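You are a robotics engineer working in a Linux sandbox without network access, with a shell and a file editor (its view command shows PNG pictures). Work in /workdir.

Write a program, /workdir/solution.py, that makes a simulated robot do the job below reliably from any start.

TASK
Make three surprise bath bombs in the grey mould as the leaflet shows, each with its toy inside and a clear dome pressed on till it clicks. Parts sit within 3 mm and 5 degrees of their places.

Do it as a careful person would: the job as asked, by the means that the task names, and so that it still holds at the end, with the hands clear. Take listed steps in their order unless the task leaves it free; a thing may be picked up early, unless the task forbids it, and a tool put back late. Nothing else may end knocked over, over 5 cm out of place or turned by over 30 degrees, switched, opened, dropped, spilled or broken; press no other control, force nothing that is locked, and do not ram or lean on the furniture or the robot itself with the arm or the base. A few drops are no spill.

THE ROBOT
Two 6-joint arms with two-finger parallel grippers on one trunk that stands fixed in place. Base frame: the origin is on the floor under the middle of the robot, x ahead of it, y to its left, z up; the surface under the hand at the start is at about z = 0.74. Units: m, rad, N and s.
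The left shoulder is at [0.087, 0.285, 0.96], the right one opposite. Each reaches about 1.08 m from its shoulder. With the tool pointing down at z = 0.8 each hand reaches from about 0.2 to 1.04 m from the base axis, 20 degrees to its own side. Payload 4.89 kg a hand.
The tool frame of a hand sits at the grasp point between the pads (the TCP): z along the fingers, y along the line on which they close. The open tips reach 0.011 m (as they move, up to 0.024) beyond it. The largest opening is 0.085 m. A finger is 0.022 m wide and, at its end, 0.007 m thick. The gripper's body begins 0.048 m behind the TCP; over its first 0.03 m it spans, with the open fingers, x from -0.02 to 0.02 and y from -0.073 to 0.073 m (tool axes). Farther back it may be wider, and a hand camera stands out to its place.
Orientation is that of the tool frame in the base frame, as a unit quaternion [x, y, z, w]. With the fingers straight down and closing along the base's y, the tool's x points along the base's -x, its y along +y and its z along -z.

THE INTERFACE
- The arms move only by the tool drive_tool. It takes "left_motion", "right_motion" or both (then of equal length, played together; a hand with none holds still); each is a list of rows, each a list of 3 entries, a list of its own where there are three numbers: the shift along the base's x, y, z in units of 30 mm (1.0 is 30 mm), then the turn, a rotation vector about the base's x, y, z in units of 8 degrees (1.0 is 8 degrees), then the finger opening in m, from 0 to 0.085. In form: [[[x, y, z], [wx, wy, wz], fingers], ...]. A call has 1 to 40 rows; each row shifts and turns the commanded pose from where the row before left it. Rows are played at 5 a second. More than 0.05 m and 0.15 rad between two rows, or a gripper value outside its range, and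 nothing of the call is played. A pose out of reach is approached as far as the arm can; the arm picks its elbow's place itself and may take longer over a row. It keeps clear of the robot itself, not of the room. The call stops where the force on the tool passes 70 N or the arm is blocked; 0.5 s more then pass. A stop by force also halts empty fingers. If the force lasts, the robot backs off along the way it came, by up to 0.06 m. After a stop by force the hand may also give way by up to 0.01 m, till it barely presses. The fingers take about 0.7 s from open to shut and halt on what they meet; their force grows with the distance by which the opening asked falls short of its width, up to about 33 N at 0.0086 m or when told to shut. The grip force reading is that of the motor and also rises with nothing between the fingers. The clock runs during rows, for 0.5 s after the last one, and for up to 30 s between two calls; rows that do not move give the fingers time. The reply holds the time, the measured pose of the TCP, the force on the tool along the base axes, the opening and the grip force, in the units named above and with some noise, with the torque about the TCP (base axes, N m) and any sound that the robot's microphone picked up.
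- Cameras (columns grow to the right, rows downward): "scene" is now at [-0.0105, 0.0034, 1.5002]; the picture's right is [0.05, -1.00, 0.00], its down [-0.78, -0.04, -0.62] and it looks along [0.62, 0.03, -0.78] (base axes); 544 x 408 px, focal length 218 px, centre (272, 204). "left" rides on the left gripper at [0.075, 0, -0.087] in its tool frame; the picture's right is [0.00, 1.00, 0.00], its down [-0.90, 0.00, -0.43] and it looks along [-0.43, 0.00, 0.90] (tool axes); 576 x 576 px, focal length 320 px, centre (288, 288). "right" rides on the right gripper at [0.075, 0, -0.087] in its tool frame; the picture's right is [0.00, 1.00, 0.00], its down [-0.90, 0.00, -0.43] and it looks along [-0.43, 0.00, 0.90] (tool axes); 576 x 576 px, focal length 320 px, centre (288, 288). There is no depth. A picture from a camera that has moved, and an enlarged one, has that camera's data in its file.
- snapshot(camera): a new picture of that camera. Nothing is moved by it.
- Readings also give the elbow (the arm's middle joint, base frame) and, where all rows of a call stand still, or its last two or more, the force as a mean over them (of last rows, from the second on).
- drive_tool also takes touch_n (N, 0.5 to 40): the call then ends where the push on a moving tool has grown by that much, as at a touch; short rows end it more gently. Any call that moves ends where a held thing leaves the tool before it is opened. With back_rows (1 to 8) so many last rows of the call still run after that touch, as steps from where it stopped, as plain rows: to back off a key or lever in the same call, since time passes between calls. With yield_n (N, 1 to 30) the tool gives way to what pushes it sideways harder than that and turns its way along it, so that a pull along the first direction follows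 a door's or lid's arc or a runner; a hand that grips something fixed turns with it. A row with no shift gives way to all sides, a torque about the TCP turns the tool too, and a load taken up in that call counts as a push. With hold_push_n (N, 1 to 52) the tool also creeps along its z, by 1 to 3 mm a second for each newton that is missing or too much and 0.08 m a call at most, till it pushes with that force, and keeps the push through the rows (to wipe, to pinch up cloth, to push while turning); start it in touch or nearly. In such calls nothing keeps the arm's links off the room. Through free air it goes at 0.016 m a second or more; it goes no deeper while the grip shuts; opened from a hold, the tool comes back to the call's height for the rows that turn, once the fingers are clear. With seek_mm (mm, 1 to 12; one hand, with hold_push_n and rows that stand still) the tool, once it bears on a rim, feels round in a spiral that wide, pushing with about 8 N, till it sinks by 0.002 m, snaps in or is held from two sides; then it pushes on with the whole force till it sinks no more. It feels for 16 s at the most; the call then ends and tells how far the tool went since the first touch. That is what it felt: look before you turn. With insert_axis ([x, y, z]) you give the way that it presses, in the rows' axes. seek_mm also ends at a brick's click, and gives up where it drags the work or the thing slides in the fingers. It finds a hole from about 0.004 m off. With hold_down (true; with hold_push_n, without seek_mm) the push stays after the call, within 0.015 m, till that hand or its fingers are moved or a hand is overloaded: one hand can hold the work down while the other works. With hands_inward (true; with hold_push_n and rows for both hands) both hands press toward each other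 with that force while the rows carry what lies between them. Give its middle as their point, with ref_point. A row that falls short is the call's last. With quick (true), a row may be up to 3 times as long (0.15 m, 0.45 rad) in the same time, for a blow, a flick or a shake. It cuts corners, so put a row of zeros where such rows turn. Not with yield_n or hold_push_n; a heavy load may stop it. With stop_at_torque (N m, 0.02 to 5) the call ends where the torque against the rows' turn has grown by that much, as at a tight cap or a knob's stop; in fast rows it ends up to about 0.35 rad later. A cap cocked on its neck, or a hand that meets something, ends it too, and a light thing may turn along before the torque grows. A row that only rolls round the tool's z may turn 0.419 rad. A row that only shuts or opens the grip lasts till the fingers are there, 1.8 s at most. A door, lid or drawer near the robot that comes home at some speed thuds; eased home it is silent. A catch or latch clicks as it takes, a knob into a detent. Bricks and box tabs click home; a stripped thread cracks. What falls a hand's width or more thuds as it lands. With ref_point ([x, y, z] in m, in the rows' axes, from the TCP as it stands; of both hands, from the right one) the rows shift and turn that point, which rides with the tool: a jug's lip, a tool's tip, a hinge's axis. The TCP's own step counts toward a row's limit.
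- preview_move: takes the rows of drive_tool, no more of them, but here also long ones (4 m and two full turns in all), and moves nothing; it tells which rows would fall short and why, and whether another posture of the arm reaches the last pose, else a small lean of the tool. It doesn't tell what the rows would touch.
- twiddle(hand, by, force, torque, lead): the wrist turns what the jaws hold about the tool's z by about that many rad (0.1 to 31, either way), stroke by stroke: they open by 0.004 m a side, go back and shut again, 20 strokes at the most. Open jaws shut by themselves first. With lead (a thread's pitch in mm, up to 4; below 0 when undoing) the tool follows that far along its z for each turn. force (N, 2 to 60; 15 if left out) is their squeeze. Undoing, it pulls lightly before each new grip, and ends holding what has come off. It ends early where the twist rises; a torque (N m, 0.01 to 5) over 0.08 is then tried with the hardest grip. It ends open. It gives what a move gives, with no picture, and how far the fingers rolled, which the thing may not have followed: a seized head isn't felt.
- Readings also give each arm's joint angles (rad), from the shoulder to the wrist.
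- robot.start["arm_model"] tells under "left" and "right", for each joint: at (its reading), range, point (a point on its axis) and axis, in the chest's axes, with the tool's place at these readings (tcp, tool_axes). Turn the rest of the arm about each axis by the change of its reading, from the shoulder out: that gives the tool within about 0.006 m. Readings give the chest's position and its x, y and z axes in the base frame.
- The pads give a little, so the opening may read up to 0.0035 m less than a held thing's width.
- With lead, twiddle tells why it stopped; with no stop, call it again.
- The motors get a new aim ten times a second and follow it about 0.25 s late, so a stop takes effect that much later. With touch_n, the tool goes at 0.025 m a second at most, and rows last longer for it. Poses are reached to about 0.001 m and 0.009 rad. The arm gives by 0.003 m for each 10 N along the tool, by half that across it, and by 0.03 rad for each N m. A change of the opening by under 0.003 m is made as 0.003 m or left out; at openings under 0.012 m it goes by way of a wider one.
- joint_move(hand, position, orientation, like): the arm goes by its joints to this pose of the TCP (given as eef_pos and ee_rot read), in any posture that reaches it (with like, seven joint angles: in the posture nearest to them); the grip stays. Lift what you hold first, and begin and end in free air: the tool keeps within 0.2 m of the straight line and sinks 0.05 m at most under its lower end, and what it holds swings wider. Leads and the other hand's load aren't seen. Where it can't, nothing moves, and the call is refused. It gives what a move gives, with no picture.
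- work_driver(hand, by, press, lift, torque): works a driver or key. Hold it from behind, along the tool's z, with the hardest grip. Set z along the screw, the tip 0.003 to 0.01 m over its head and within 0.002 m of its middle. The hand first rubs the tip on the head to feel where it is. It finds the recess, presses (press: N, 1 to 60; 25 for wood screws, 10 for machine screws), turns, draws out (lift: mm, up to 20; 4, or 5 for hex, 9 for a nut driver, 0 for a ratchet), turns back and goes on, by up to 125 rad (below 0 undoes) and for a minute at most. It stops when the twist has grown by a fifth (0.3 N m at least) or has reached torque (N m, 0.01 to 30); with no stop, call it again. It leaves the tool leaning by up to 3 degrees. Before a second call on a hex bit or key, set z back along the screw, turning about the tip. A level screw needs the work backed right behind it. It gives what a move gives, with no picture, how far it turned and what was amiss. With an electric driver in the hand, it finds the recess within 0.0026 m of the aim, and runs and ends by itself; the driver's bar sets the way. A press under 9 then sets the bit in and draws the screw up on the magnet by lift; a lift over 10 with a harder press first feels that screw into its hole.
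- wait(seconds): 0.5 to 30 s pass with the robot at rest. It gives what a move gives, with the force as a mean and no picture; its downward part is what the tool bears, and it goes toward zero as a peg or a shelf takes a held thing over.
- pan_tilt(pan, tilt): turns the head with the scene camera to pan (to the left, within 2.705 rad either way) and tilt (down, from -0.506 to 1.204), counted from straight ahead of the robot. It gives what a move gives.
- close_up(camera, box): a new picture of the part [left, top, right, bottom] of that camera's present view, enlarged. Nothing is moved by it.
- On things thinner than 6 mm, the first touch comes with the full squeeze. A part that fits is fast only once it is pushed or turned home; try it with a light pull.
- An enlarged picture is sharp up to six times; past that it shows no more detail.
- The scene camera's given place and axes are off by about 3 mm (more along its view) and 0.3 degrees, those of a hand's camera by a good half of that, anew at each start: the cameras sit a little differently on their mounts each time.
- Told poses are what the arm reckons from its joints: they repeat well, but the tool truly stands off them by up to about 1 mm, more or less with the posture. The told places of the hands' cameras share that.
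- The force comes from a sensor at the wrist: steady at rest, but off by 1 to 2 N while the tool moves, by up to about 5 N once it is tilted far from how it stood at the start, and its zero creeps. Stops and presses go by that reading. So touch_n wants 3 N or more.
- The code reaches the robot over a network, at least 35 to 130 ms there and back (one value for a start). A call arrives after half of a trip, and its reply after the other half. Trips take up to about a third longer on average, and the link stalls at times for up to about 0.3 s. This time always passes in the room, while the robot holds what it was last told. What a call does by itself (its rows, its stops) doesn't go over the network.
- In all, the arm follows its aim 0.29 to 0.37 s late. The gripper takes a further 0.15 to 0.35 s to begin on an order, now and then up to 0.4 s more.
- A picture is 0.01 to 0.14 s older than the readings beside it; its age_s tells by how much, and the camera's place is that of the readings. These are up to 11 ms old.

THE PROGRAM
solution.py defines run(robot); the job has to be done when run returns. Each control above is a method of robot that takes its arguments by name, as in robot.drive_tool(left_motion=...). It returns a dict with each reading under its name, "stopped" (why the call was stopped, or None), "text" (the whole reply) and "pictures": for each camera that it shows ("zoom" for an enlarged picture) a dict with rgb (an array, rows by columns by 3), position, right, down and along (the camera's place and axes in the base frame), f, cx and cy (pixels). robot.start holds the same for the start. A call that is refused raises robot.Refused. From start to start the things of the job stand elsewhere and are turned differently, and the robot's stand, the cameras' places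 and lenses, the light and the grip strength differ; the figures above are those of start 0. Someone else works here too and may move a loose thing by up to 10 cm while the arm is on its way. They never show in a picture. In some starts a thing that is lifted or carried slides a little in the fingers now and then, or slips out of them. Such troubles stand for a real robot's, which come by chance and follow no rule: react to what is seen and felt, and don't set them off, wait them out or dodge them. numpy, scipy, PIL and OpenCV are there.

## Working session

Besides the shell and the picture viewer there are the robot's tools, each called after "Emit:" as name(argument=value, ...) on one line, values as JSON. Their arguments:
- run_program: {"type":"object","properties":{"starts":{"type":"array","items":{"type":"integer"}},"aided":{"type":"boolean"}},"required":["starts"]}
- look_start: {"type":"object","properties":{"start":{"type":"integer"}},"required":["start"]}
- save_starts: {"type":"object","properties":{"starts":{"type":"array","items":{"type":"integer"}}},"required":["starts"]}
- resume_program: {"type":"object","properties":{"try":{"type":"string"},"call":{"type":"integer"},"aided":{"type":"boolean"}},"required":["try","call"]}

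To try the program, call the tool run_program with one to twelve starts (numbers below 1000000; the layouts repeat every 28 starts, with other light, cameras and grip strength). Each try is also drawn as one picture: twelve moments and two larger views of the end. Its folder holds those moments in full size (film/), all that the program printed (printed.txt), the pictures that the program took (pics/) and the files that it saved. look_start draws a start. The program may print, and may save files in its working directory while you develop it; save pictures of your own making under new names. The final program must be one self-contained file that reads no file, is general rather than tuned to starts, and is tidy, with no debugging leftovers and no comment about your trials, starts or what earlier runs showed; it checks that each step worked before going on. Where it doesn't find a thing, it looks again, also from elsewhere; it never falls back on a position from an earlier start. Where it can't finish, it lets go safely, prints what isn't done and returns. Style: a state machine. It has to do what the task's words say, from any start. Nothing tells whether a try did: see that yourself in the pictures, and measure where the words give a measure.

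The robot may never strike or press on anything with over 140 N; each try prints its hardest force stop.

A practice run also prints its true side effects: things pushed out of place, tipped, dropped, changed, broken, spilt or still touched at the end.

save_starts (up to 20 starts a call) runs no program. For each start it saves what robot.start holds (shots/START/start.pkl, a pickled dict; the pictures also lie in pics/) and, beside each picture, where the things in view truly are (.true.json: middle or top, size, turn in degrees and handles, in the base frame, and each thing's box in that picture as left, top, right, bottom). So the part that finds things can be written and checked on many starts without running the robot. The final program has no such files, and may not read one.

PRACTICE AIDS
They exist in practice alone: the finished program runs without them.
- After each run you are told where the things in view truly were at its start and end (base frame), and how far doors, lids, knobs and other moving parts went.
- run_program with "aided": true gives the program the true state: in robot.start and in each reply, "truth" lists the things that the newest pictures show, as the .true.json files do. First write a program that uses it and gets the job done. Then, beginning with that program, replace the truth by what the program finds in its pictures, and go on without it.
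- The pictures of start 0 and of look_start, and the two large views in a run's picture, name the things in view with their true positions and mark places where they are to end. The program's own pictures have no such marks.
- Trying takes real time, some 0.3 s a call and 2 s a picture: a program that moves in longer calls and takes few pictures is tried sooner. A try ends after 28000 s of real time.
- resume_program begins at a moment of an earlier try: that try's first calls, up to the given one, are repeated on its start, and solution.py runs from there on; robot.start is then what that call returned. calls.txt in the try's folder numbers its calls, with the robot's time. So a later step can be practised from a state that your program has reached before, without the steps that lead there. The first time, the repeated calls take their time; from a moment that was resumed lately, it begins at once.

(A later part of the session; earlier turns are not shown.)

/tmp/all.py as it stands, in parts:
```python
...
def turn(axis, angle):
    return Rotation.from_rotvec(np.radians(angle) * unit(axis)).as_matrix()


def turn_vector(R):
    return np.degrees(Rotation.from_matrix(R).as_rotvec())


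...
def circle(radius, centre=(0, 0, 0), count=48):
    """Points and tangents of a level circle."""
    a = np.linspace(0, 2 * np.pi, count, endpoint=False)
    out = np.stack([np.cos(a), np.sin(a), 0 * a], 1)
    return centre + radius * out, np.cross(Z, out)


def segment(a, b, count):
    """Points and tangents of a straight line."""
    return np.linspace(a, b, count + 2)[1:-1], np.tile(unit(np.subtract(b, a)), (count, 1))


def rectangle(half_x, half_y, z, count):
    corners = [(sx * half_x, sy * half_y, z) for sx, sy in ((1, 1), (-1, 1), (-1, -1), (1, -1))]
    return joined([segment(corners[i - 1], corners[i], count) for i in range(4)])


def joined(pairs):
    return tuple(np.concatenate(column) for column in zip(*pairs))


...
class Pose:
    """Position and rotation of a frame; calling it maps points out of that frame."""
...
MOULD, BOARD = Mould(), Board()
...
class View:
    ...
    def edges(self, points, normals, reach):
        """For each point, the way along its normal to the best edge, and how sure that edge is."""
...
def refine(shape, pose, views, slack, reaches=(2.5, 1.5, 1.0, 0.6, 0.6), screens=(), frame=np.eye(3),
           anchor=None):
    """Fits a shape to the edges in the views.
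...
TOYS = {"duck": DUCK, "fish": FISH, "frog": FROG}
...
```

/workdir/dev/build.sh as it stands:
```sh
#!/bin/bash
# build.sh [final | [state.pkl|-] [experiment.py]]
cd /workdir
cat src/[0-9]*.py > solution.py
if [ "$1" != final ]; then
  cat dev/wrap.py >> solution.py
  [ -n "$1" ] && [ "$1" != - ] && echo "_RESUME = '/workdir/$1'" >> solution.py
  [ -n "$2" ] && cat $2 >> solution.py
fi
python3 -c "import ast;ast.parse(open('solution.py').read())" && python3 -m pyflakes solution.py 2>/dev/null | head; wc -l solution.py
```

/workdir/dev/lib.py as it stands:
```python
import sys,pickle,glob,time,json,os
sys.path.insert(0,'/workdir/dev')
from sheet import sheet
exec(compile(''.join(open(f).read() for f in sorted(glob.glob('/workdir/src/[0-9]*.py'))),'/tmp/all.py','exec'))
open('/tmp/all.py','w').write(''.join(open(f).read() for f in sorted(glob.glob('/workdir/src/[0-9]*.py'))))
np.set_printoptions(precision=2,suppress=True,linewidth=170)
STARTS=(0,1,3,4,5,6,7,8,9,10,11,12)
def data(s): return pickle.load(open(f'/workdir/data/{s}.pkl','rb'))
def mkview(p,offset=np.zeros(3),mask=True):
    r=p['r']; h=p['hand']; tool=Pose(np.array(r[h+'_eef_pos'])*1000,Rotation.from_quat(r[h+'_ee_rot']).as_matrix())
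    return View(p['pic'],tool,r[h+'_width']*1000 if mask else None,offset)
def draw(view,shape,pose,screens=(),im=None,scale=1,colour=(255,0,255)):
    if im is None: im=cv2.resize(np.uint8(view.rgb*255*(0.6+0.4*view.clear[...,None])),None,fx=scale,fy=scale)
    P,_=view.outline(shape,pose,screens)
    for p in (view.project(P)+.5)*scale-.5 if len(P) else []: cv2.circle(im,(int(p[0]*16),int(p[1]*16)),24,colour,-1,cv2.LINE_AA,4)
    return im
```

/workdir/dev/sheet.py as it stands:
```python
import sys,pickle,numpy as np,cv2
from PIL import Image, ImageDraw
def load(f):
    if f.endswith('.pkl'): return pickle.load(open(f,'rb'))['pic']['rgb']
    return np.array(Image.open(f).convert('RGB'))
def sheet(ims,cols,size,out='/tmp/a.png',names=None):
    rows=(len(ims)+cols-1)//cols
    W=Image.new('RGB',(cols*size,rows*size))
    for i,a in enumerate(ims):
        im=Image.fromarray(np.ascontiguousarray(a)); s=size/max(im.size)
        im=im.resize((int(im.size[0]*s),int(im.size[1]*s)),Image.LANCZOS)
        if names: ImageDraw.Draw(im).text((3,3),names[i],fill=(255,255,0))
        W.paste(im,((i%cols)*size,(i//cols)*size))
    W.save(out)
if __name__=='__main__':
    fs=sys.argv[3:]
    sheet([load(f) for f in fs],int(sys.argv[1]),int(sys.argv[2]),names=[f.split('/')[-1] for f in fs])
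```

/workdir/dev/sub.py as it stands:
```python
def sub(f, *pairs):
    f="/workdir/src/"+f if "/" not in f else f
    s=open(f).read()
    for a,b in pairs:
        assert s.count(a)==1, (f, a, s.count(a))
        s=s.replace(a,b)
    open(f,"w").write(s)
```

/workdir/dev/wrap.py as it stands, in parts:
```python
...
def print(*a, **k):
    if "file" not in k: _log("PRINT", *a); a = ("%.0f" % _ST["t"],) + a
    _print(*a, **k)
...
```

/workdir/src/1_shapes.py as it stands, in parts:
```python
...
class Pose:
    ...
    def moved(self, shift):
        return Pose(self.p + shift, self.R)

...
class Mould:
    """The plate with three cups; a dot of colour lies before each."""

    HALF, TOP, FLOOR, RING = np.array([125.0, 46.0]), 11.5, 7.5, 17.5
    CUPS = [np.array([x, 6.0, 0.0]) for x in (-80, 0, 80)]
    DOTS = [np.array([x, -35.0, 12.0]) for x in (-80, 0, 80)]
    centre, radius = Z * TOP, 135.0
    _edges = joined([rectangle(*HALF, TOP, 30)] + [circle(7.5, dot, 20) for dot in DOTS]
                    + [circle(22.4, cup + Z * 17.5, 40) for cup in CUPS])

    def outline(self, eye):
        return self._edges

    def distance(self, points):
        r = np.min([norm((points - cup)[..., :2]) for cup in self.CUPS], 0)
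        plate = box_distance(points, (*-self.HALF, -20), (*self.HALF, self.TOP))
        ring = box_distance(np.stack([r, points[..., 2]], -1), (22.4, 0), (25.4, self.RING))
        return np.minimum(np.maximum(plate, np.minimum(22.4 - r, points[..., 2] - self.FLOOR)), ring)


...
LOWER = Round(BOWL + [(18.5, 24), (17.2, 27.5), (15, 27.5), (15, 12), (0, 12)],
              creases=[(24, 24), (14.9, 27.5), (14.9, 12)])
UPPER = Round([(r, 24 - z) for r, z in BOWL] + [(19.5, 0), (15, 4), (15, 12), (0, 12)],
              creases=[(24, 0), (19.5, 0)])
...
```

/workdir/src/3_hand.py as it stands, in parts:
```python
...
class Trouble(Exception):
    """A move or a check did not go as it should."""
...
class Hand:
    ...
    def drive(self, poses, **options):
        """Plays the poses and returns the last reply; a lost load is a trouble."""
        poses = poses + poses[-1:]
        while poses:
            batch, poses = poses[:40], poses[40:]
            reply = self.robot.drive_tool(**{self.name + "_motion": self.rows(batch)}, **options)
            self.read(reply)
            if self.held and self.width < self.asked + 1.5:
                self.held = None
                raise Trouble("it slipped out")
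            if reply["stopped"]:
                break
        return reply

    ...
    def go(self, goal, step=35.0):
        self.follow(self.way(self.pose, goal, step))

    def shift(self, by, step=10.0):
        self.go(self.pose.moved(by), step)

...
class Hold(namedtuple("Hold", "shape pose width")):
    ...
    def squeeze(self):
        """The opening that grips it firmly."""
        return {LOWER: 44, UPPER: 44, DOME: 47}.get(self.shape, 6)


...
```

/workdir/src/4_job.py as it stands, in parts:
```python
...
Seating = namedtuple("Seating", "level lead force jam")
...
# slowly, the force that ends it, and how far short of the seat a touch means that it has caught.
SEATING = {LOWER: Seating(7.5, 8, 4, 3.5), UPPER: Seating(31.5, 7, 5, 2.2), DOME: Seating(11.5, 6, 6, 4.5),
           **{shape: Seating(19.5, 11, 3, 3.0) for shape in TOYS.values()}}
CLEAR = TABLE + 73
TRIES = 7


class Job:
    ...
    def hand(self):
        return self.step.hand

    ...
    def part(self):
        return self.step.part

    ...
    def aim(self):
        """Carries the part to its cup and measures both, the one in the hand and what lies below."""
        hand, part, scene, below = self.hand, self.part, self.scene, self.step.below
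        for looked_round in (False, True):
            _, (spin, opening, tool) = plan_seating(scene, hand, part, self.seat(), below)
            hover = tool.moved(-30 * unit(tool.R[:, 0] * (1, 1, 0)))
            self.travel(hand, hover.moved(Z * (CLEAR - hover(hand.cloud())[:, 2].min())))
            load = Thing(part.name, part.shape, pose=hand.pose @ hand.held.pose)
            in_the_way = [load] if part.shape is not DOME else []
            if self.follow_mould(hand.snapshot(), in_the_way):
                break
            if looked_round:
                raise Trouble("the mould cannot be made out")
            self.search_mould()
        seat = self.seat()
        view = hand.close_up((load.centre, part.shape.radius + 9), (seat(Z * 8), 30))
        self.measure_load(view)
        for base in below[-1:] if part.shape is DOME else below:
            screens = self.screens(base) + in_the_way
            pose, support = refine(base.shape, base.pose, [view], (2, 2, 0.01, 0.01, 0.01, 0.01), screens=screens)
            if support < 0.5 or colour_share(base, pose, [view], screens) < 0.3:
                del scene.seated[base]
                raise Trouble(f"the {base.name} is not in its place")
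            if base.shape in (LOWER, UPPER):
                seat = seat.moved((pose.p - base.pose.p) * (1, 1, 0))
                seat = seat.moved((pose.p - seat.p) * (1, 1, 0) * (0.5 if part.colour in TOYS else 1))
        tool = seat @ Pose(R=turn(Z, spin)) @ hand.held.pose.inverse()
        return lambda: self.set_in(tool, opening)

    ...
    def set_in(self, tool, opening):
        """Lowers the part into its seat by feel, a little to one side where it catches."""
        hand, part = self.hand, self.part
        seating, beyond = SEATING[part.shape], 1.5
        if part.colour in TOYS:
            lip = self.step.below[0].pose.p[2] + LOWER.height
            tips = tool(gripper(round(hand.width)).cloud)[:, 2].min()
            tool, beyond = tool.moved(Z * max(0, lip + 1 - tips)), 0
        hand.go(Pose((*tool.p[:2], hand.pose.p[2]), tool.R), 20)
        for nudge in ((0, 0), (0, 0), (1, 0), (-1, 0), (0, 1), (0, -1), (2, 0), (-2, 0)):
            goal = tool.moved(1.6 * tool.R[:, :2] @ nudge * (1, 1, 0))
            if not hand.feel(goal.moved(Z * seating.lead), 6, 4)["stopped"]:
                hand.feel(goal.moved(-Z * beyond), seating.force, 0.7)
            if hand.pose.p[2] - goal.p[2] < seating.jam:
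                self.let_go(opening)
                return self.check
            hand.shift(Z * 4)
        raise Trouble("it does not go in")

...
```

```bash
cd /workdir; cat > dev/t_mould.py <<'EOF'
from lib import *
OFF=pickle.load(open('/workdir/data/off.pkl','rb')); A=[]
for s in STARTS:
    D=data(s); line=[]
    for p in D['pics']:
        if p['tag']!='mould': continue
        t=p['thing']; v=mkview(p,OFF[s,p['hand']]); T=Pose((*np.array(t['centre'][:2])*1000,740),turn(Z,t['yaw']))
        a=refine(MOULD,T,[v],(3,3,.01,.01,.01,2),(4,2.5,2,2)); b=refine(MOULD,T,[v],(3,3,3,.01,.01,2),(4,2.5,2,2)); c=refine(MOULD,T,[v],(3,3,3,.3,.3,2),(4,2.5,2,2))
        A.append(np.r_[(a.pose.p-T.p)[:2],b.pose.p-T.p,c.pose.p-T.p,a.support,b.support,c.support,OFF[s,p['hand']]]); print(s,p['hand'][0],A[-1].round(1),turn_vector(c.pose.R@T.R.T).round(2))
A=np.array(A); print(A.mean(0),'\n',A.std(0))
EOF
cd dev; python3 t_mould.py
```

```text
0 l [ 0.3  1.2 -0.1  1.2  1.1 -0.   1.2  1.1  0.9  1.   1.  -1.6 -1.1  3.4] [ 0.16 -0.33 -0.22]
0 r [ 0.8  0.5  0.2  0.5  1.7  0.3  0.5  1.7  0.9  1.   1.   0.2  0.  -0.4] [ 0.03 -0.38 -0.32]
1 l [-0.8  0.3 -1.2  0.3  1.3 -1.1  0.3  1.3  0.9  1.   1.  -1.2  1.2  2.3] [ 0.07 -0.37 -0.48]
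1 r [-0.   0.  -0.7 -0.   2.1 -0.6  0.   2.1  0.7  1.   1.   1.8 -1.9 -1.2] [-0.02 -0.4  -0.51]
3 l [ 0.6  0.4  0.2  0.5  1.2  0.3  0.4  1.3  0.9  0.9  1.  -2.2 -2.5  3.1] [ 0.08 -0.39 -0.31]
3 r [-0.7  0.5 -1.1  0.5  1.4 -1.   0.5  1.4  0.9  1.   1.  -0.9  1.1  0.5] [ 0.04 -0.36 -0.3 ]
4 l [-0.  -0.6 -0.6 -0.8  1.8 -0.6 -0.8  1.7  0.9  1.   1.   0.5  0.1 -2.2] [-0.03 -0.08 -0.17]
4 r [ 0.2 -0.8  0.  -0.9  0.7  0.  -0.9  0.7  1.   1.   1.  -0.8 -2.8  1.5] [ 0.01 -0.05 -0.21]
5 l [-0.5  0.3 -0.7  0.3  1.  -0.6  0.3  1.   1.   1.   1.  -0.  -0.4  0.1] [-0.21 -0.26 -0.1 ]
5 r [ 0.2  0.9 -0.4  1.   2.2 -0.3  1.   2.2  0.8  1.   1.   1.6  2.5 -3.3] [-0.08 -0.31 -0.43]
6 l [-0.5 -0.1 -1.  -0.1  1.6 -0.9 -0.1  1.6  0.9  0.9  0.9  1.2 -0.6  0. ] [-0.01 -0.33 -0.12]
6 r [ 0.5 -0.8 -0.3 -0.9  2.6 -0.2 -0.8  2.6  0.6  1.   1.  -1.7  0.8  4.4] [-0.11 -0.36 -0.1 ]
7 l [-1.1  0.6 -1.6  0.8  1.4 -1.6  0.7  1.4  0.8  1.   1.  -0.3 -3.1  0.5] [ 0.22 -0.1  -0.38]
7 r [-1.4 -0.1 -2.  -0.   1.6 -2.  -0.1  1.6  0.8  1.   1.   0.1 -0.7  0.1] [ 0.14 -0.08 -0.64]
8 l [-0.5  0.3 -0.7  0.3  0.7 -0.6  0.3  0.7  1.   1.   1.  -0.2  0.5  1.8] [ 0.04 -0.38 -0.61]
8 r [-0.  -0.1 -0.5 -0.1  1.4 -0.4 -0.1  1.4  0.9  1.   1.   4.  -0.6 -2.5] [ 0.01 -0.4  -0.62]
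9 l [-0.2 -0.8 -0.8 -0.9  1.6 -0.8 -0.8  1.6  0.8  1.   1.  -0.3  0.7  1. ] [-0.03 -0.15  0.23]
9 r [-0.6 -0.6 -1.2 -0.7  1.7 -1.2 -0.7  1.7  0.9  1.   1.   2.  -0.7 -3. ] [-0.01 -0.1  -0.05]
10 l [ 0.9 -0.8  0.  -0.9  2.5  0.1 -0.9  2.5  0.7  1.   1.  -1.5  2.2 -0.2] [-0.08 -0.22 -0.08]
10 r [-1.8 -0.8 -2.6 -0.8  1.9 -2.6 -0.8  1.9  0.8  1.   1.  -0.3  0.9 -2. ] [ 0.03  0.06 -0.53]
11 l [-1.2  0.  -1.7  0.1  1.4 -1.6  0.1  1.4  1.   1.   1.   0.9  1.  -2.2] [ 0.02 -0.25 -0.13]
11 r [-0.8  0.3 -1.4  0.3  1.7 -1.3  0.3  1.7  0.8  1.   1.   2.6 -1.9 -1.4] [ 0.08 -0.39 -0.13]
12 l [-0.6 -0.6 -0.9 -0.7  0.9 -0.8 -0.6  0.9  0.9  1.   1.  -0.1 -1.2  0.1] [-0.01 -0.32  0.07]
12 r [ 0.2  0.3 -0.4  0.3  1.9 -0.3  0.3  2.   0.7  1.   1.   1.5 -1.  -0.4] [ 0.09 -0.43  0.05]
[-0.29 -0.03 -0.8  -0.02  1.56 -0.74 -0.04  1.56  0.85  0.99  0.99  0.22 -0.31 -0.  ] 
 [0.69 0.58 0.69 0.64 0.48 0.71 0.61 0.47 0.1  0.02 0.02 1.47 1.46 2.  ]
```

```bash
cd /workdir; cat > dev/t_mould.py <<'EOF'
from lib import *
OFF=pickle.load(open('/workdir/data/off.pkl','rb')); A=[];B=[]
class S:
    centre=MOULD.centre
    def __init__(s,e): s.e=e
    def outline(s,eye): return s.e
H=MOULD.HALF
parts=dict(dots=joined([circle(7.5,d,40) for d in MOULD.DOTS]),rings=joined([circle(22.4,c+Z*17.5,60) for c in MOULD.CUPS]),rect=rectangle(*H,11.5,40))
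for s in STARTS:
    D=data(s); line=[]
    for p in D['pics']:
        if p['tag']!='mould': continue
        t=p['thing']; v=mkview(p,OFF[s,p['hand']]); T=Pose((*np.array(t['centre'][:2])*1000,740),turn(Z,t['yaw']))
        T2=refine(MOULD,T,[v],(3,3,.01,.01,.01,2),(4,2.5,2,2)).pose
        A.append([refine(S(e),T2,[v],(3,3,4,.01,.01,2),(2.5,2,2)).pose.p-T.p for e in parts.values()])
        row=[]
        for e in [segment((-H[0],H[1],11.5),(H[0],H[1],11.5),30),segment((H[0],-H[1],11.5),(-H[0],-H[1],11.5),30),segment((H[0],H[1],11.5),(H[0],-H[1],11.5),30),segment((-H[0],-H[1],11.5),(-H[0],H[1],11.5),30)]+[circle(7.5,d,40) for d in MOULD.DOTS]+[circle(22.4,c+Z*17.5,60) for c in MOULD.CUPS]:
            P,N=v.outline(S(e),T2); 
            if len(P)<5: row.append(np.nan); continue
            o,su=v.edges(P,N,2); c=T2(e[0].mean(0)) if len(e[0])>30 else T2(MOULD.centre); row.append(np.median(o*np.sign(((P-c)*N).sum(1))))
        B.append(row)
A=np.array(A); print(A.mean(0),'\n',A.std(0)); print(np.nanmean(B,0),np.nanstd(B,0))
EOF
cd dev; python3 t_mould.py
```

```text
[[-0.39 -0.02  0.3 ]
 [-0.38 -0.04  0.33]
 [-1.17 -0.    2.04]] 
 [[0.68 0.63 0.61]
 [0.69 0.6  0.71]
 [0.7  0.74 0.47]]
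[ 0.92  1.    0.83  0.93 -0.12 -0.25 -0.12 -0.08 -0.   -0.09] [0.19 0.21 0.26 0.25 0.05 0.07 0.06 0.13 0.1  0.11]
```

```bash
cd /workdir; python3 - <<'EOF'
import sys,re; sys.path.insert(0,'dev')
from sub import sub
sub('1_shapes.py',('rectangle(*HALF, TOP, 30)] + [circle(7.5, dot, 20)','rectangle(*HALF + 0.9, TOP, 30)] + [circle(7.35, dot, 20)'))
sub('3_hand.py',('DOME: 47}','DOME: 51}'),('self.width < self.asked + 1.5','self.width < self.asked + 1'))
sub('4_job.py',
('''            if base.shape in (LOWER, UPPER):
                seat = seat.moved((pose.p - base.pose.p) * (1, 1, 0))
                seat = seat.moved((pose.p - seat.p) * (1, 1, 0) * (0.5 if part.colour in TOYS else 1))
''','''            if base.shape is LOWER:
                seat = seat.moved((pose.p - seat.p) * (1, 1, 0) * (0.5 if part.colour in TOYS else 1))
'''),
('''        for nudge in ((0, 0), (0, 0), (1, 0), (-1, 0), (0, 1), (0, -1), (2, 0), (-2, 0)):
            goal = tool.moved(1.6 * tool.R[:, :2] @ nudge * (1, 1, 0))
''','''        for nudge in NUDGES:
            goal = tool.moved(nudge)
'''),
('''TRIES = 7
''','''NUDGES = np.concatenate([[np.zeros(3)], circle(1.4, count=6)[0], circle(2.6, count=12)[0]])
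TRIES = 7
'''),
('''            hand.shift(Z * 4)
        raise Trouble("it does not go in")''','''            hand.go(Pose((*hand.pose.p[:2], max(hand.pose.p[2] + 3, goal.p[2] + seating.lead)), tool.R))
        raise Trouble("it does not go in")'''),
('DOME: Seating(11.5, 6, 6, 4.5)','DOME: Seating(11.5, 9, 5, 3.8)'),
)
EOF
dev/build.sh runs/018_start7/state_326.pkl
```

```text
1601 solution.py
```

Emit:
resume_program(try="018_start7", call=326, aided=true)

```text
start 7: the program ran to its end; ended at 1299 s after 431 calls; force stops 0; side effects: none; picture: runs/021_start7/film.png
truly, at the start (base frame, m): three cup mould middle [0.673, -0.053, 0.749], turned 82.0 degrees; lower shell middle [0.576, 0.15, 0.761], turned -103.0 degrees; tiny toy duck middle [0.587, -0.361, 0.758], turned 134.0 degrees; upper shell middle [0.683, 0.22, 0.759], turned -19.0 degrees; lower shell middle [0.625, 0.32, 0.761], turned -90.0 degrees; tiny toy fish middle [0.603, -0.308, 0.758], turned 10.0 degrees; upper shell middle [0.715, 0.15, 0.759], turned -90.0 degrees; lower shell middle [0.592, 0.232, 0.761], turned 167.0 degrees; tiny toy frog middle [0.561, -0.284, 0.758], turned 114.0 degrees; upper shell middle [0.727, 0.306, 0.759], turned -144.0 degrees; mould dome middle [0.676, -0.243, 0.773], turned -39.0 degrees; mould dome middle [0.672, -0.341, 0.773], turned -51.0 degrees; mould dome middle [0.707, -0.444, 0.773], turned -171.0 degrees; shell board middle [0.67, 0.235, 0.744], turned -90.0 degrees; kitchen scale tare button middle [0.817, 0.34, 0.759], slid to -0.0 (shut 0.0, open 0.002); kitchen scale middle [0.903, 0.395, 0.749], turned -90.0 degrees
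truly, at the end (base frame, m): three cup mould middle [0.672, -0.052, 0.749], turned 82.0 degrees; lower shell middle [0.656, -0.132, 0.761], turned -128.0 degrees; upper shell middle [0.656, -0.132, 0.783], turned -44.0 degrees; lower shell middle [0.666, -0.052, 0.761], turned -113.0 degrees; upper shell middle [0.666, -0.051, 0.783], turned -99.0 degrees; lower shell middle [0.679, 0.027, 0.761], turned 139.0 degrees; upper shell middle [0.679, 0.027, 0.783], turned -176.0 degrees; mould dome middle [0.666, -0.052, 0.777], turned -24.0 degrees; mould dome middle [0.678, 0.028, 0.777], turned -10.0 degrees; mould dome middle [0.587, -0.251, 0.773], turned 86.0 degrees; toy and dome board middle [0.656, -0.354, 0.744], turned -92.0 degrees
truly, parts that move: kitchen scale tare button slides from 0 (shut) to 2 (open) mm: -0 at the start, -0 to -0 on the way, -0 at the end
649    off [2.  0.5 0.2] 0.0 4.1 0.85
649 dome for the pink cup: it does not sit right
688    off [2.  0.6 0.2] 0.0 4.3 0.88
688 dome for the pink cup: it does not sit right
796 dome for the pink cup: it does not go in
852    off [2.  0.5 0.2] 0.0 4.5 0.89
852 dome for the pink cup: it does not sit right
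892    off [2.  0.5 0.2] 0.0 4.3 0.83
892 dome for the pink cup: it does not sit right
933    off [2.  0.6 0.2] 0.0 4.1 0.87
933 dome for the pink cup: it does not sit right
1038 dome for the pink cup: it does not go in
1094    off [2.  0.5 0.1] 0.0 3.1 0.89
1224 dome for the green cup: it does not go in
1282    off [1.3 0.9 0.1] 0.0 3.6 0.88
1299 Not done: dome for the pink cup
real 509 s
```

```bash
cd /workdir; d=runs/$(ls runs | tail -1); echo $d; grep -v "APPROACH\|GRASP\|SET_IN" $d/log.txt | sed 's/stopped in row \([0-9]*\).*asked;.*l\( \|$\)/touch /' | cut -c1-140 | head -120
```

```text
runs/021_start7
 602 #327 LOCATE dome for the pink cup w 85.2
 610 #331    fit f001 Round [ 704.9 -444.2  748.8] t0.3 y0.9 s0.92 err [-2.1 -0.3  1.3] true t0 y-171.0
 615 #335    fit f002 Round [ 705.4 -443.9  747.5] t0.0 y0.9 s0.84 err [-1.6  0.1  0. ] true t0 y-171.0
 615 #335    tool [ 705.4 -443.9  779.5] lean 0 roll 0 open 69 width 55 room 0.0 
 626 #340 AIM dome for the pink cup w 54.4
 632 #342    fit f003 Mould [671.7 -52.6 740. ] t0.0 y81.3 s0.92 err [-1.3  0.4 -0.2] true t0 y82.0
 632 #343    fit f004 Round [ 680.6 -118.2  812.3] t0.6 y36.3 s0.75 err [-1.4 -0.5 -0.2] true t0 y-140.0
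 632 #343    fit f005 Round [ 675.9 -118.5  813. ] t14.7 y36.0 s0.45 err [ 0.3  0.7 -0.4] true t0 y-140.0
 632 #343    fit f006 Round [ 682.  -117.5  813.1] t20.7 y36.8 s0.50 err [-8.2 -3.2 -1.1] true t0 y-140.0
 632 #343    fit f007 Round [ 680.6 -118.2  812.2] t0.7 y36.2 s0.76 err [-1.4 -0.5 -0.3] true t0 y-140.0
 632 #343    fit f008 Round [ 679.9 -118.5  810.2] t14.4 y36.6 s0.48 err [ 3.9  1.7 -3.1] true t0 y-140.0
 632 #343    fit f009 Round [ 684.  -117.   807.1] t20.1 y36.7 s0.25 err [-6.1 -2.3 -6.9] true t0 y-140.0
 632 #343    fit f010 Round [ 683.3 -117.3  810.1] t2.4 y36.2 s0.66 err [ 2.4  0.6 -2.5] true t0 y-140.0
 632 #343    fit f011 Round [ 679.3 -118.9  810.4] t16.3 y36.7 s0.43 err [ 4.   1.7 -3.1] true t0 y-140.0
 632 #343    fit f012 Round [ 686.  -117.3  803.8] t20.9 y36.2 s0.44 err [ -4.4  -2.7 -10.4] true t0 y-140.0
 632 #343    fit f013 Round [ 680.4 -118.3  812.5] t0.5 y36.4 s0.75 err [-1.6 -0.5  0. ] true t0 y-140.0
 632 #343    fit f014 Round [ 653.2 -130.9  771.5] t0.0 y51.3 s0.81 err [-1.8  0.1  0.5] true t0 y-42.0
 632 #343    goal [ 654.4 -130.9  782.8] lean 0.3 held [ 0.5  0.6 31.3] planned [ 0.   0.  31.9]
 638 #345    drive [ 654.8 -130.9  792.2] F [0.0, -0.4, 0.2] w 54.7  
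 641 #346    drive [ 655.  -131.2  784.2] F [0.1, -0.5, 1.2] w 55.3 stopped in row 16 (right hand): the force on the tool changed by as much
 645 #348 CHECK dome for the pink cup w 67.7
 649 #351    fit f015 Mould [671.  -52.6 740. ] t0.0 y81.4 s0.93 err [-2.   0.4 -0.2] true t0 y82.0
 649 #352    fit f016 Round [ 653.6 -131.1  751.7] t4.1 y52.0 s0.85 err [ 0.2 -0.3 -0.8] true t0 y-140.0
 649 #352 PRINT    off [2.  0.5 0.2] 0.0 4.1 0.85
 649 #352 PRINT dome for the pink cup: it does not sit right
 649 #352 RECOVER dome for the pink cup w 85.2
 649 #352 LOCATE dome for the pink cup w 85.2
 655 #356    fit f017 Round [ 653.4 -130.9  754.2] t0.4 y1.4 s0.90 err [-1.5 -1.   1.7] true t0 y-140.0
 658 #360    fit f018 Round [ 653.9 -130.6  752.8] t0.0 y1.4 s0.88 err [-1.1 -0.6  0.3] true t0 y-140.0
 658 #360    tool [ 653.9 -130.6  784.7] lean 0 roll -43 open 69 width 55 room 7.0 
 669 #365 AIM dome for the pink cup w 55.9
 673 #367    fit f019 Mould [671.7 -52.4 740. ] t0.0 y81.3 s0.94 err [-1.3  0.6 -0.2] true t0 y82.0
 673 #368    fit f020 Round [ 679.9 -119.3  814.6] t0.6 y51.2 s0.94 err [-1.9 -0.3  2.1] true t1 y-91.0
 673 #368    fit f021 Round [ 680.6 -119.1  813.3] t0.5 y51.1 s0.74 err [-1.6 -0.3  0.8] true t1 y-91.0
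 673 #368    fit f022 Round [ 653.3 -130.8  771.5] t0.0 y51.3 s0.82 err [-1.7  0.2  0.5] true t0 y-42.0
 673 #368    goal [ 653.8 -131.1  784.2] lean 0.9 held [-0.5  0.6 32.7] planned [ 0.   0.  31.9]
 678 #370    drive [ 653.8 -132.1  792.8] F [-0.1, -0.2, 0.2] w 55.9  
 681 #371    drive [ 653.9 -131.   786.3] F [0.1, -0.2, 1.2] w 55.9 stopped in row 14 (right hand): the force on the tool changed by as much
 685 #373 CHECK dome for the pink cup w 67.2
 688 #376    fit f023 Mould [670.9 -52.7 740. ] t0.0 y81.4 s0.93 err [-2.1  0.3 -0.2] true t0 y82.0
 688 #377    fit f024 Round [ 653.3 -131.1  751.8] t4.3 y51.6 s0.88 err [ 0.1 -0.3 -0.8] true t0 y-90.0
 688 #377 PRINT    off [2.  0.6 0.2] 0.0 4.3 0.88
 688 #377 PRINT dome for the pink cup: it does not sit right
 688 #377 RECOVER dome for the pink cup w 85.2
 688 #377 LOCATE dome for the pink cup w 85.2
 695 #381    fit f025 Round [ 653.3 -130.9  754.3] t0.4 y4.6 s0.92 err [-1.5 -1.   1.8] true t0 y-90.0
 698 #385    fit f026 Round [ 653.8 -130.5  752.9] t0.0 y4.6 s0.84 err [-1.2 -0.5  0.4] true t0 y-90.0
 698 #385    tool [ 653.8 -130.5  784.9] lean 0 roll -25 open 63 width 55 room 5.8 
 710 #390 AIM dome for the pink cup w 55.6
 712 #392    fit f027 Mould [671.7 -52.6 740. ] t0.0 y81.3 s0.90 err [-1.3  0.4 -0.2] true t0 y82.0
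 712 #393    fit f028 Round [ 681.2 -120.3  815.1] t0.5 y36.2 s0.94 err [-1.7 -1.1  1.6] true t1 y-58.0
 712 #393    fit f029 Round [ 681.9 -120.   813.8] t0.7 y36.6 s0.73 err [-1.4 -1.1  0.3] true t1 y-58.0
 712 #393    fit f030 Round [ 653.3 -131.   771.5] t0.0 y51.3 s0.79 err [-1.7  0.   0.5] true t0 y-42.0
 712 #393    goal [ 653.9 -130.9  783.2] lean 0.9 held [-0.2  0.1 31.7] planned [ 0.   0.  31.9]
 718 #395    drive [ 654.3 -130.2  792.1] F [0.4, -0.1, -0.2] w 55.6  
 720 #396    drive [ 654.4 -130.3  789.6] F [0.4, -0.1, 0.5] w 55.6 touch 
 722 #398    drive [ 654.3 -131.2  791.5] F [0.4, 0.4, -0.2] w 55.6  
 724 #399    drive [ 655.6 -130.9  788.6] F [0.3, -0.1, 0.5] w 55.6 stopped in row 10 (right hand): the force on the tool changed by as much
 727 #401    drive [ 654.5 -130.   792.4] F [0.5, -0.1, -0.5] w 55.6  
 728 #402    drive [ 654.3 -129.9  790.5] F [0.7, -0.1, 0.4] w 55.6 touch 
 731 #404    drive [ 653.4 -129.9  792.2] F [0.6, 0.0, -0.3] w 55.6  
 732 #405    drive [ 652.9 -130.   790.7] F [0.0, 0.1, 0.8] w 55.6 touch 
 734 #407    drive [ 652.9 -131.   791.5] F [0.6, 0.4, -0.4] w 55.6  
 736 #408    drive [ 653.1 -130.9  790.7] F [0.4, -0.1, 0.3] w 55.6 touch 
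 738 #410    drive [ 653.  -132.9  792.3] F [0.1, -0.1, -0.2] w 55.6  
 740 #411    drive [ 653.2 -132.   790.6] F [0.3, 0.6, 0.2] w 55.6 touch 
 742 #413    drive [ 654.2 -132.   792.8] F [0.6, -0.6, -0.3] w 55.6  
 744 #414    drive [ 654.2 -132.3  790.6] F [0.0, 0.2, 0.1] w 55.6 touch 
 746 #416    drive [ 656.4 -131.2  792.7] F [0.1, -0.5, -0.5] w 55.6  
 749 #417    drive [ 656.7 -131.7  788.7] F [0.1, -0.1, -0.3] w 55.3 stopped in row 10 (right hand): the force on the tool changed by as muc
 751 #419    drive [ 655.8 -129.2  792.8] F [0.9, -0.5, -0.1] w 55.3  
 754 #420    drive [ 655.6 -129.5  789.5] F [1.0, 0.1, 0.3] w 55.3 stopped in row 11 (right hand): the force on the tool changed by as much 
 756 #422    drive [ 655.7 -128.4  792.3] F [0.6, -1.0, -0.5] w 55.3  
 758 #423    drive [ 655.7 -128.5  790.1] F [0.6, -0.3, 0.0] w 55.3 touch 
 760 #425    drive [ 653.9 -128.2  792. ] F [0.9, -2.5, 0.0] w 55.3  
 762 #426    drive [ 653.9 -128.2  790.3] F [0.4, -0.4, 0.4] w 55.3 touch 
 764 #428    drive [ 652.6 -128.7  792.1] F [1.0, -0.8, -0.8] w 55.3  
 766 #429    drive [ 652.6 -128.7  790.3] F [0.8, 0.1, 0.0] w 55.3 touch 
 768 #431    drive [ 652.  -129.4  791.9] F [1.7, -0.7, 0.0] w 55.3  
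 770 #432    drive [ 652.  -129.   790.5] F [1.5, -0.3, 0.3] w 55.3 touch 
 772 #434    drive [ 651.  -131.   792.5] F [2.0, 0.3, -0.6] w 55.3  
 774 #435    drive [ 651.2 -131.   790.4] F [0.4, -0.7, -0.1] w 55.3 touch 
 776 #437    drive [ 651.5 -132.1  792.2] F [0.3, 0.0, -0.8] w 55.3  
 778 #438    drive [ 651.6 -131.9  790.3] F [0.3, 0.0, -0.1] w 55.3 touch 
 781 #440    drive [ 652.5 -133.9  792.3] F [0.9, 0.1, -0.9] w 55.3  
 783 #441    drive [ 652.5 -133.9  790.3] F [0.5, 0.0, 0.3] w 55.3 touch 
 785 #443    drive [ 653.7 -133.   791.9] F [0.8, -0.5, -0.6] w 55.3  
 786 #444    drive [ 653.7 -133.3  790.2] F [0.4, -0.4, -0.4] w 55.3 touch 
 788 #446    drive [ 654.1 -133.3  791.7] F [0.1, -0.2, -0.5] w 55.3  
 790 #447    drive [ 654.8 -133.3  789.8] F [0.1, -0.5, 0.1] w 55.3 touch 
 792 #449    drive [ 656.2 -132.3  791.5] F [0.6, -0.1, -0.9] w 55.3  
 795 #450    drive [ 656.  -132.6  789.3] F [0.7, -0.1, 0.5] w 55.3 touch 
 796 #451 PRINT dome for the pink cup: it does not go in
 796 #451 RECOVER dome for the pink cup w 55.3
 796 #451 PUT_DOWN dome for the pink cup w 55.3
 802 #454    drive [ 585.9 -252.5  784.2] F [0.5, -0.4, -0.3] w 55.3  
 804 #455    drive [ 585.7 -252.5  779.8] F [0.6, -0.4, 0.1] w 55.3 touch 
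 808 #457 LOCATE dome for the pink cup w 67.7
 816 #462    fit f031 Round [ 585.2 -251.9  748.5] t0.1 y-1.8 s0.92 err [-1.9  0.1  1. ] true t0 y-63.0
 820 #466    fit f032 Round [ 585.3 -251.9  747.5] t0.0 y-1.8 s0.81 err [-1.7  0.1  0. ] true t0 y-63.0
 820 #466    tool [ 585.3 -251.9  779.5] lean 0 roll -5 open 69 width 55 room 0.0 
 831 #471 AIM dome for the pink cup w 54.7
 835 #473    fit f033 Mould [671.8 -52.6 740. ] t0.0 y81.2 s0.88 err [-1.2 -0.6 -0.2] true t0 y81.0
 835 #474    fit f034 Round [ 683.3 -120.   812.8] t0.3 y20.7 s0.65 err [-0.8 -0.9  0.3] true t1 y-40.0
 835 #474    fit f035 Round [ 678.9 -120.2  813. ] t17.0 y20.7 s0.40 err [ 2.1  0.5 -0.6] true t1 y-40.0
 835 #474    fit f036 Round [ 685.4 -118.8  811.7] t19.6 y21.1 s0.41 err [-6.5 -3.1 -2.3] true t1 y-40.0
 835 #474    fit f037 Round [ 683.4 -120.   812.7] t0.2 y22.3 s0.66 err [-0.7 -0.9  0.2] true t1 y-40.0
 835 #474    fit f038 Round [ 682.9 -120.1  810.4] t15.8 y21.2 s0.47 err [ 5.3  1.6 -3. ] true t1 y-40.0
 835 #474    fit f039 Round [ 686.9 -118.8  807.5] t17.1 y21.5 s0.37 err [-4.2 -2.1 -6.1] true t1 y-40.0
 835 #474    fit f040 Round [ 686.8 -118.9  809.2] t1.0 y21.3 s0.59 err [ 3.2 -0.1 -3.3] true t1 y-40.0
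 835 #474    fit f041 Round [ 681.9 -120.5  811.1] t16.2 y21.6 s0.39 err [ 4.4  1.2 -2.4] true t1 y-40.0
 835 #474    fit f042 Round [ 688.4 -119.2  805.1] t20.2 y21.4 s0.39 err [-3.8 -3.3 -8.9] true t1 y-40.0
 835 #474    fit f043 Round [ 683.2 -120.   813. ] t0.3 y21.4 s0.66 err [-0.9 -1.   0.5] true t1 y-40.0
 835 #474    fit f044 Round [ 654.6 -132.6  771.5] t0.0 y51.2 s0.79 err [-1.4 -0.6  0.5] true t0 y-45.0
 835 #474    goal [ 653.4 -131.2  784.5] lean 0.2 held [-0.6  0.3 33. ] planned [ 0.   0.  31.9]
 841 #476    drive [ 652.7 -131.1  793.1] F [0.9, -0.5, 0.1] w 54.7  
 845 #477    drive [ 653.2 -131.1  785.8] F [0.4, -0.4, 1.0] w 56.4 stopped in row 16 (right hand): the force on the tool changed by as much
 848 #479 CHECK dome for the pink cup w 67.7
 852 #482    fit f045 Mould [670.7 -52.6 740. ] t0.0 y81.4 s0.95 err [-2.3 -0.6 -0.2] true t0 y81.0
 852 #483    fit f046 Round [ 652.8 -131.   751.8] t4.5 y51.5 s0.89 err [-0.3 -0.3 -0.8] true t0 y-40.0
```

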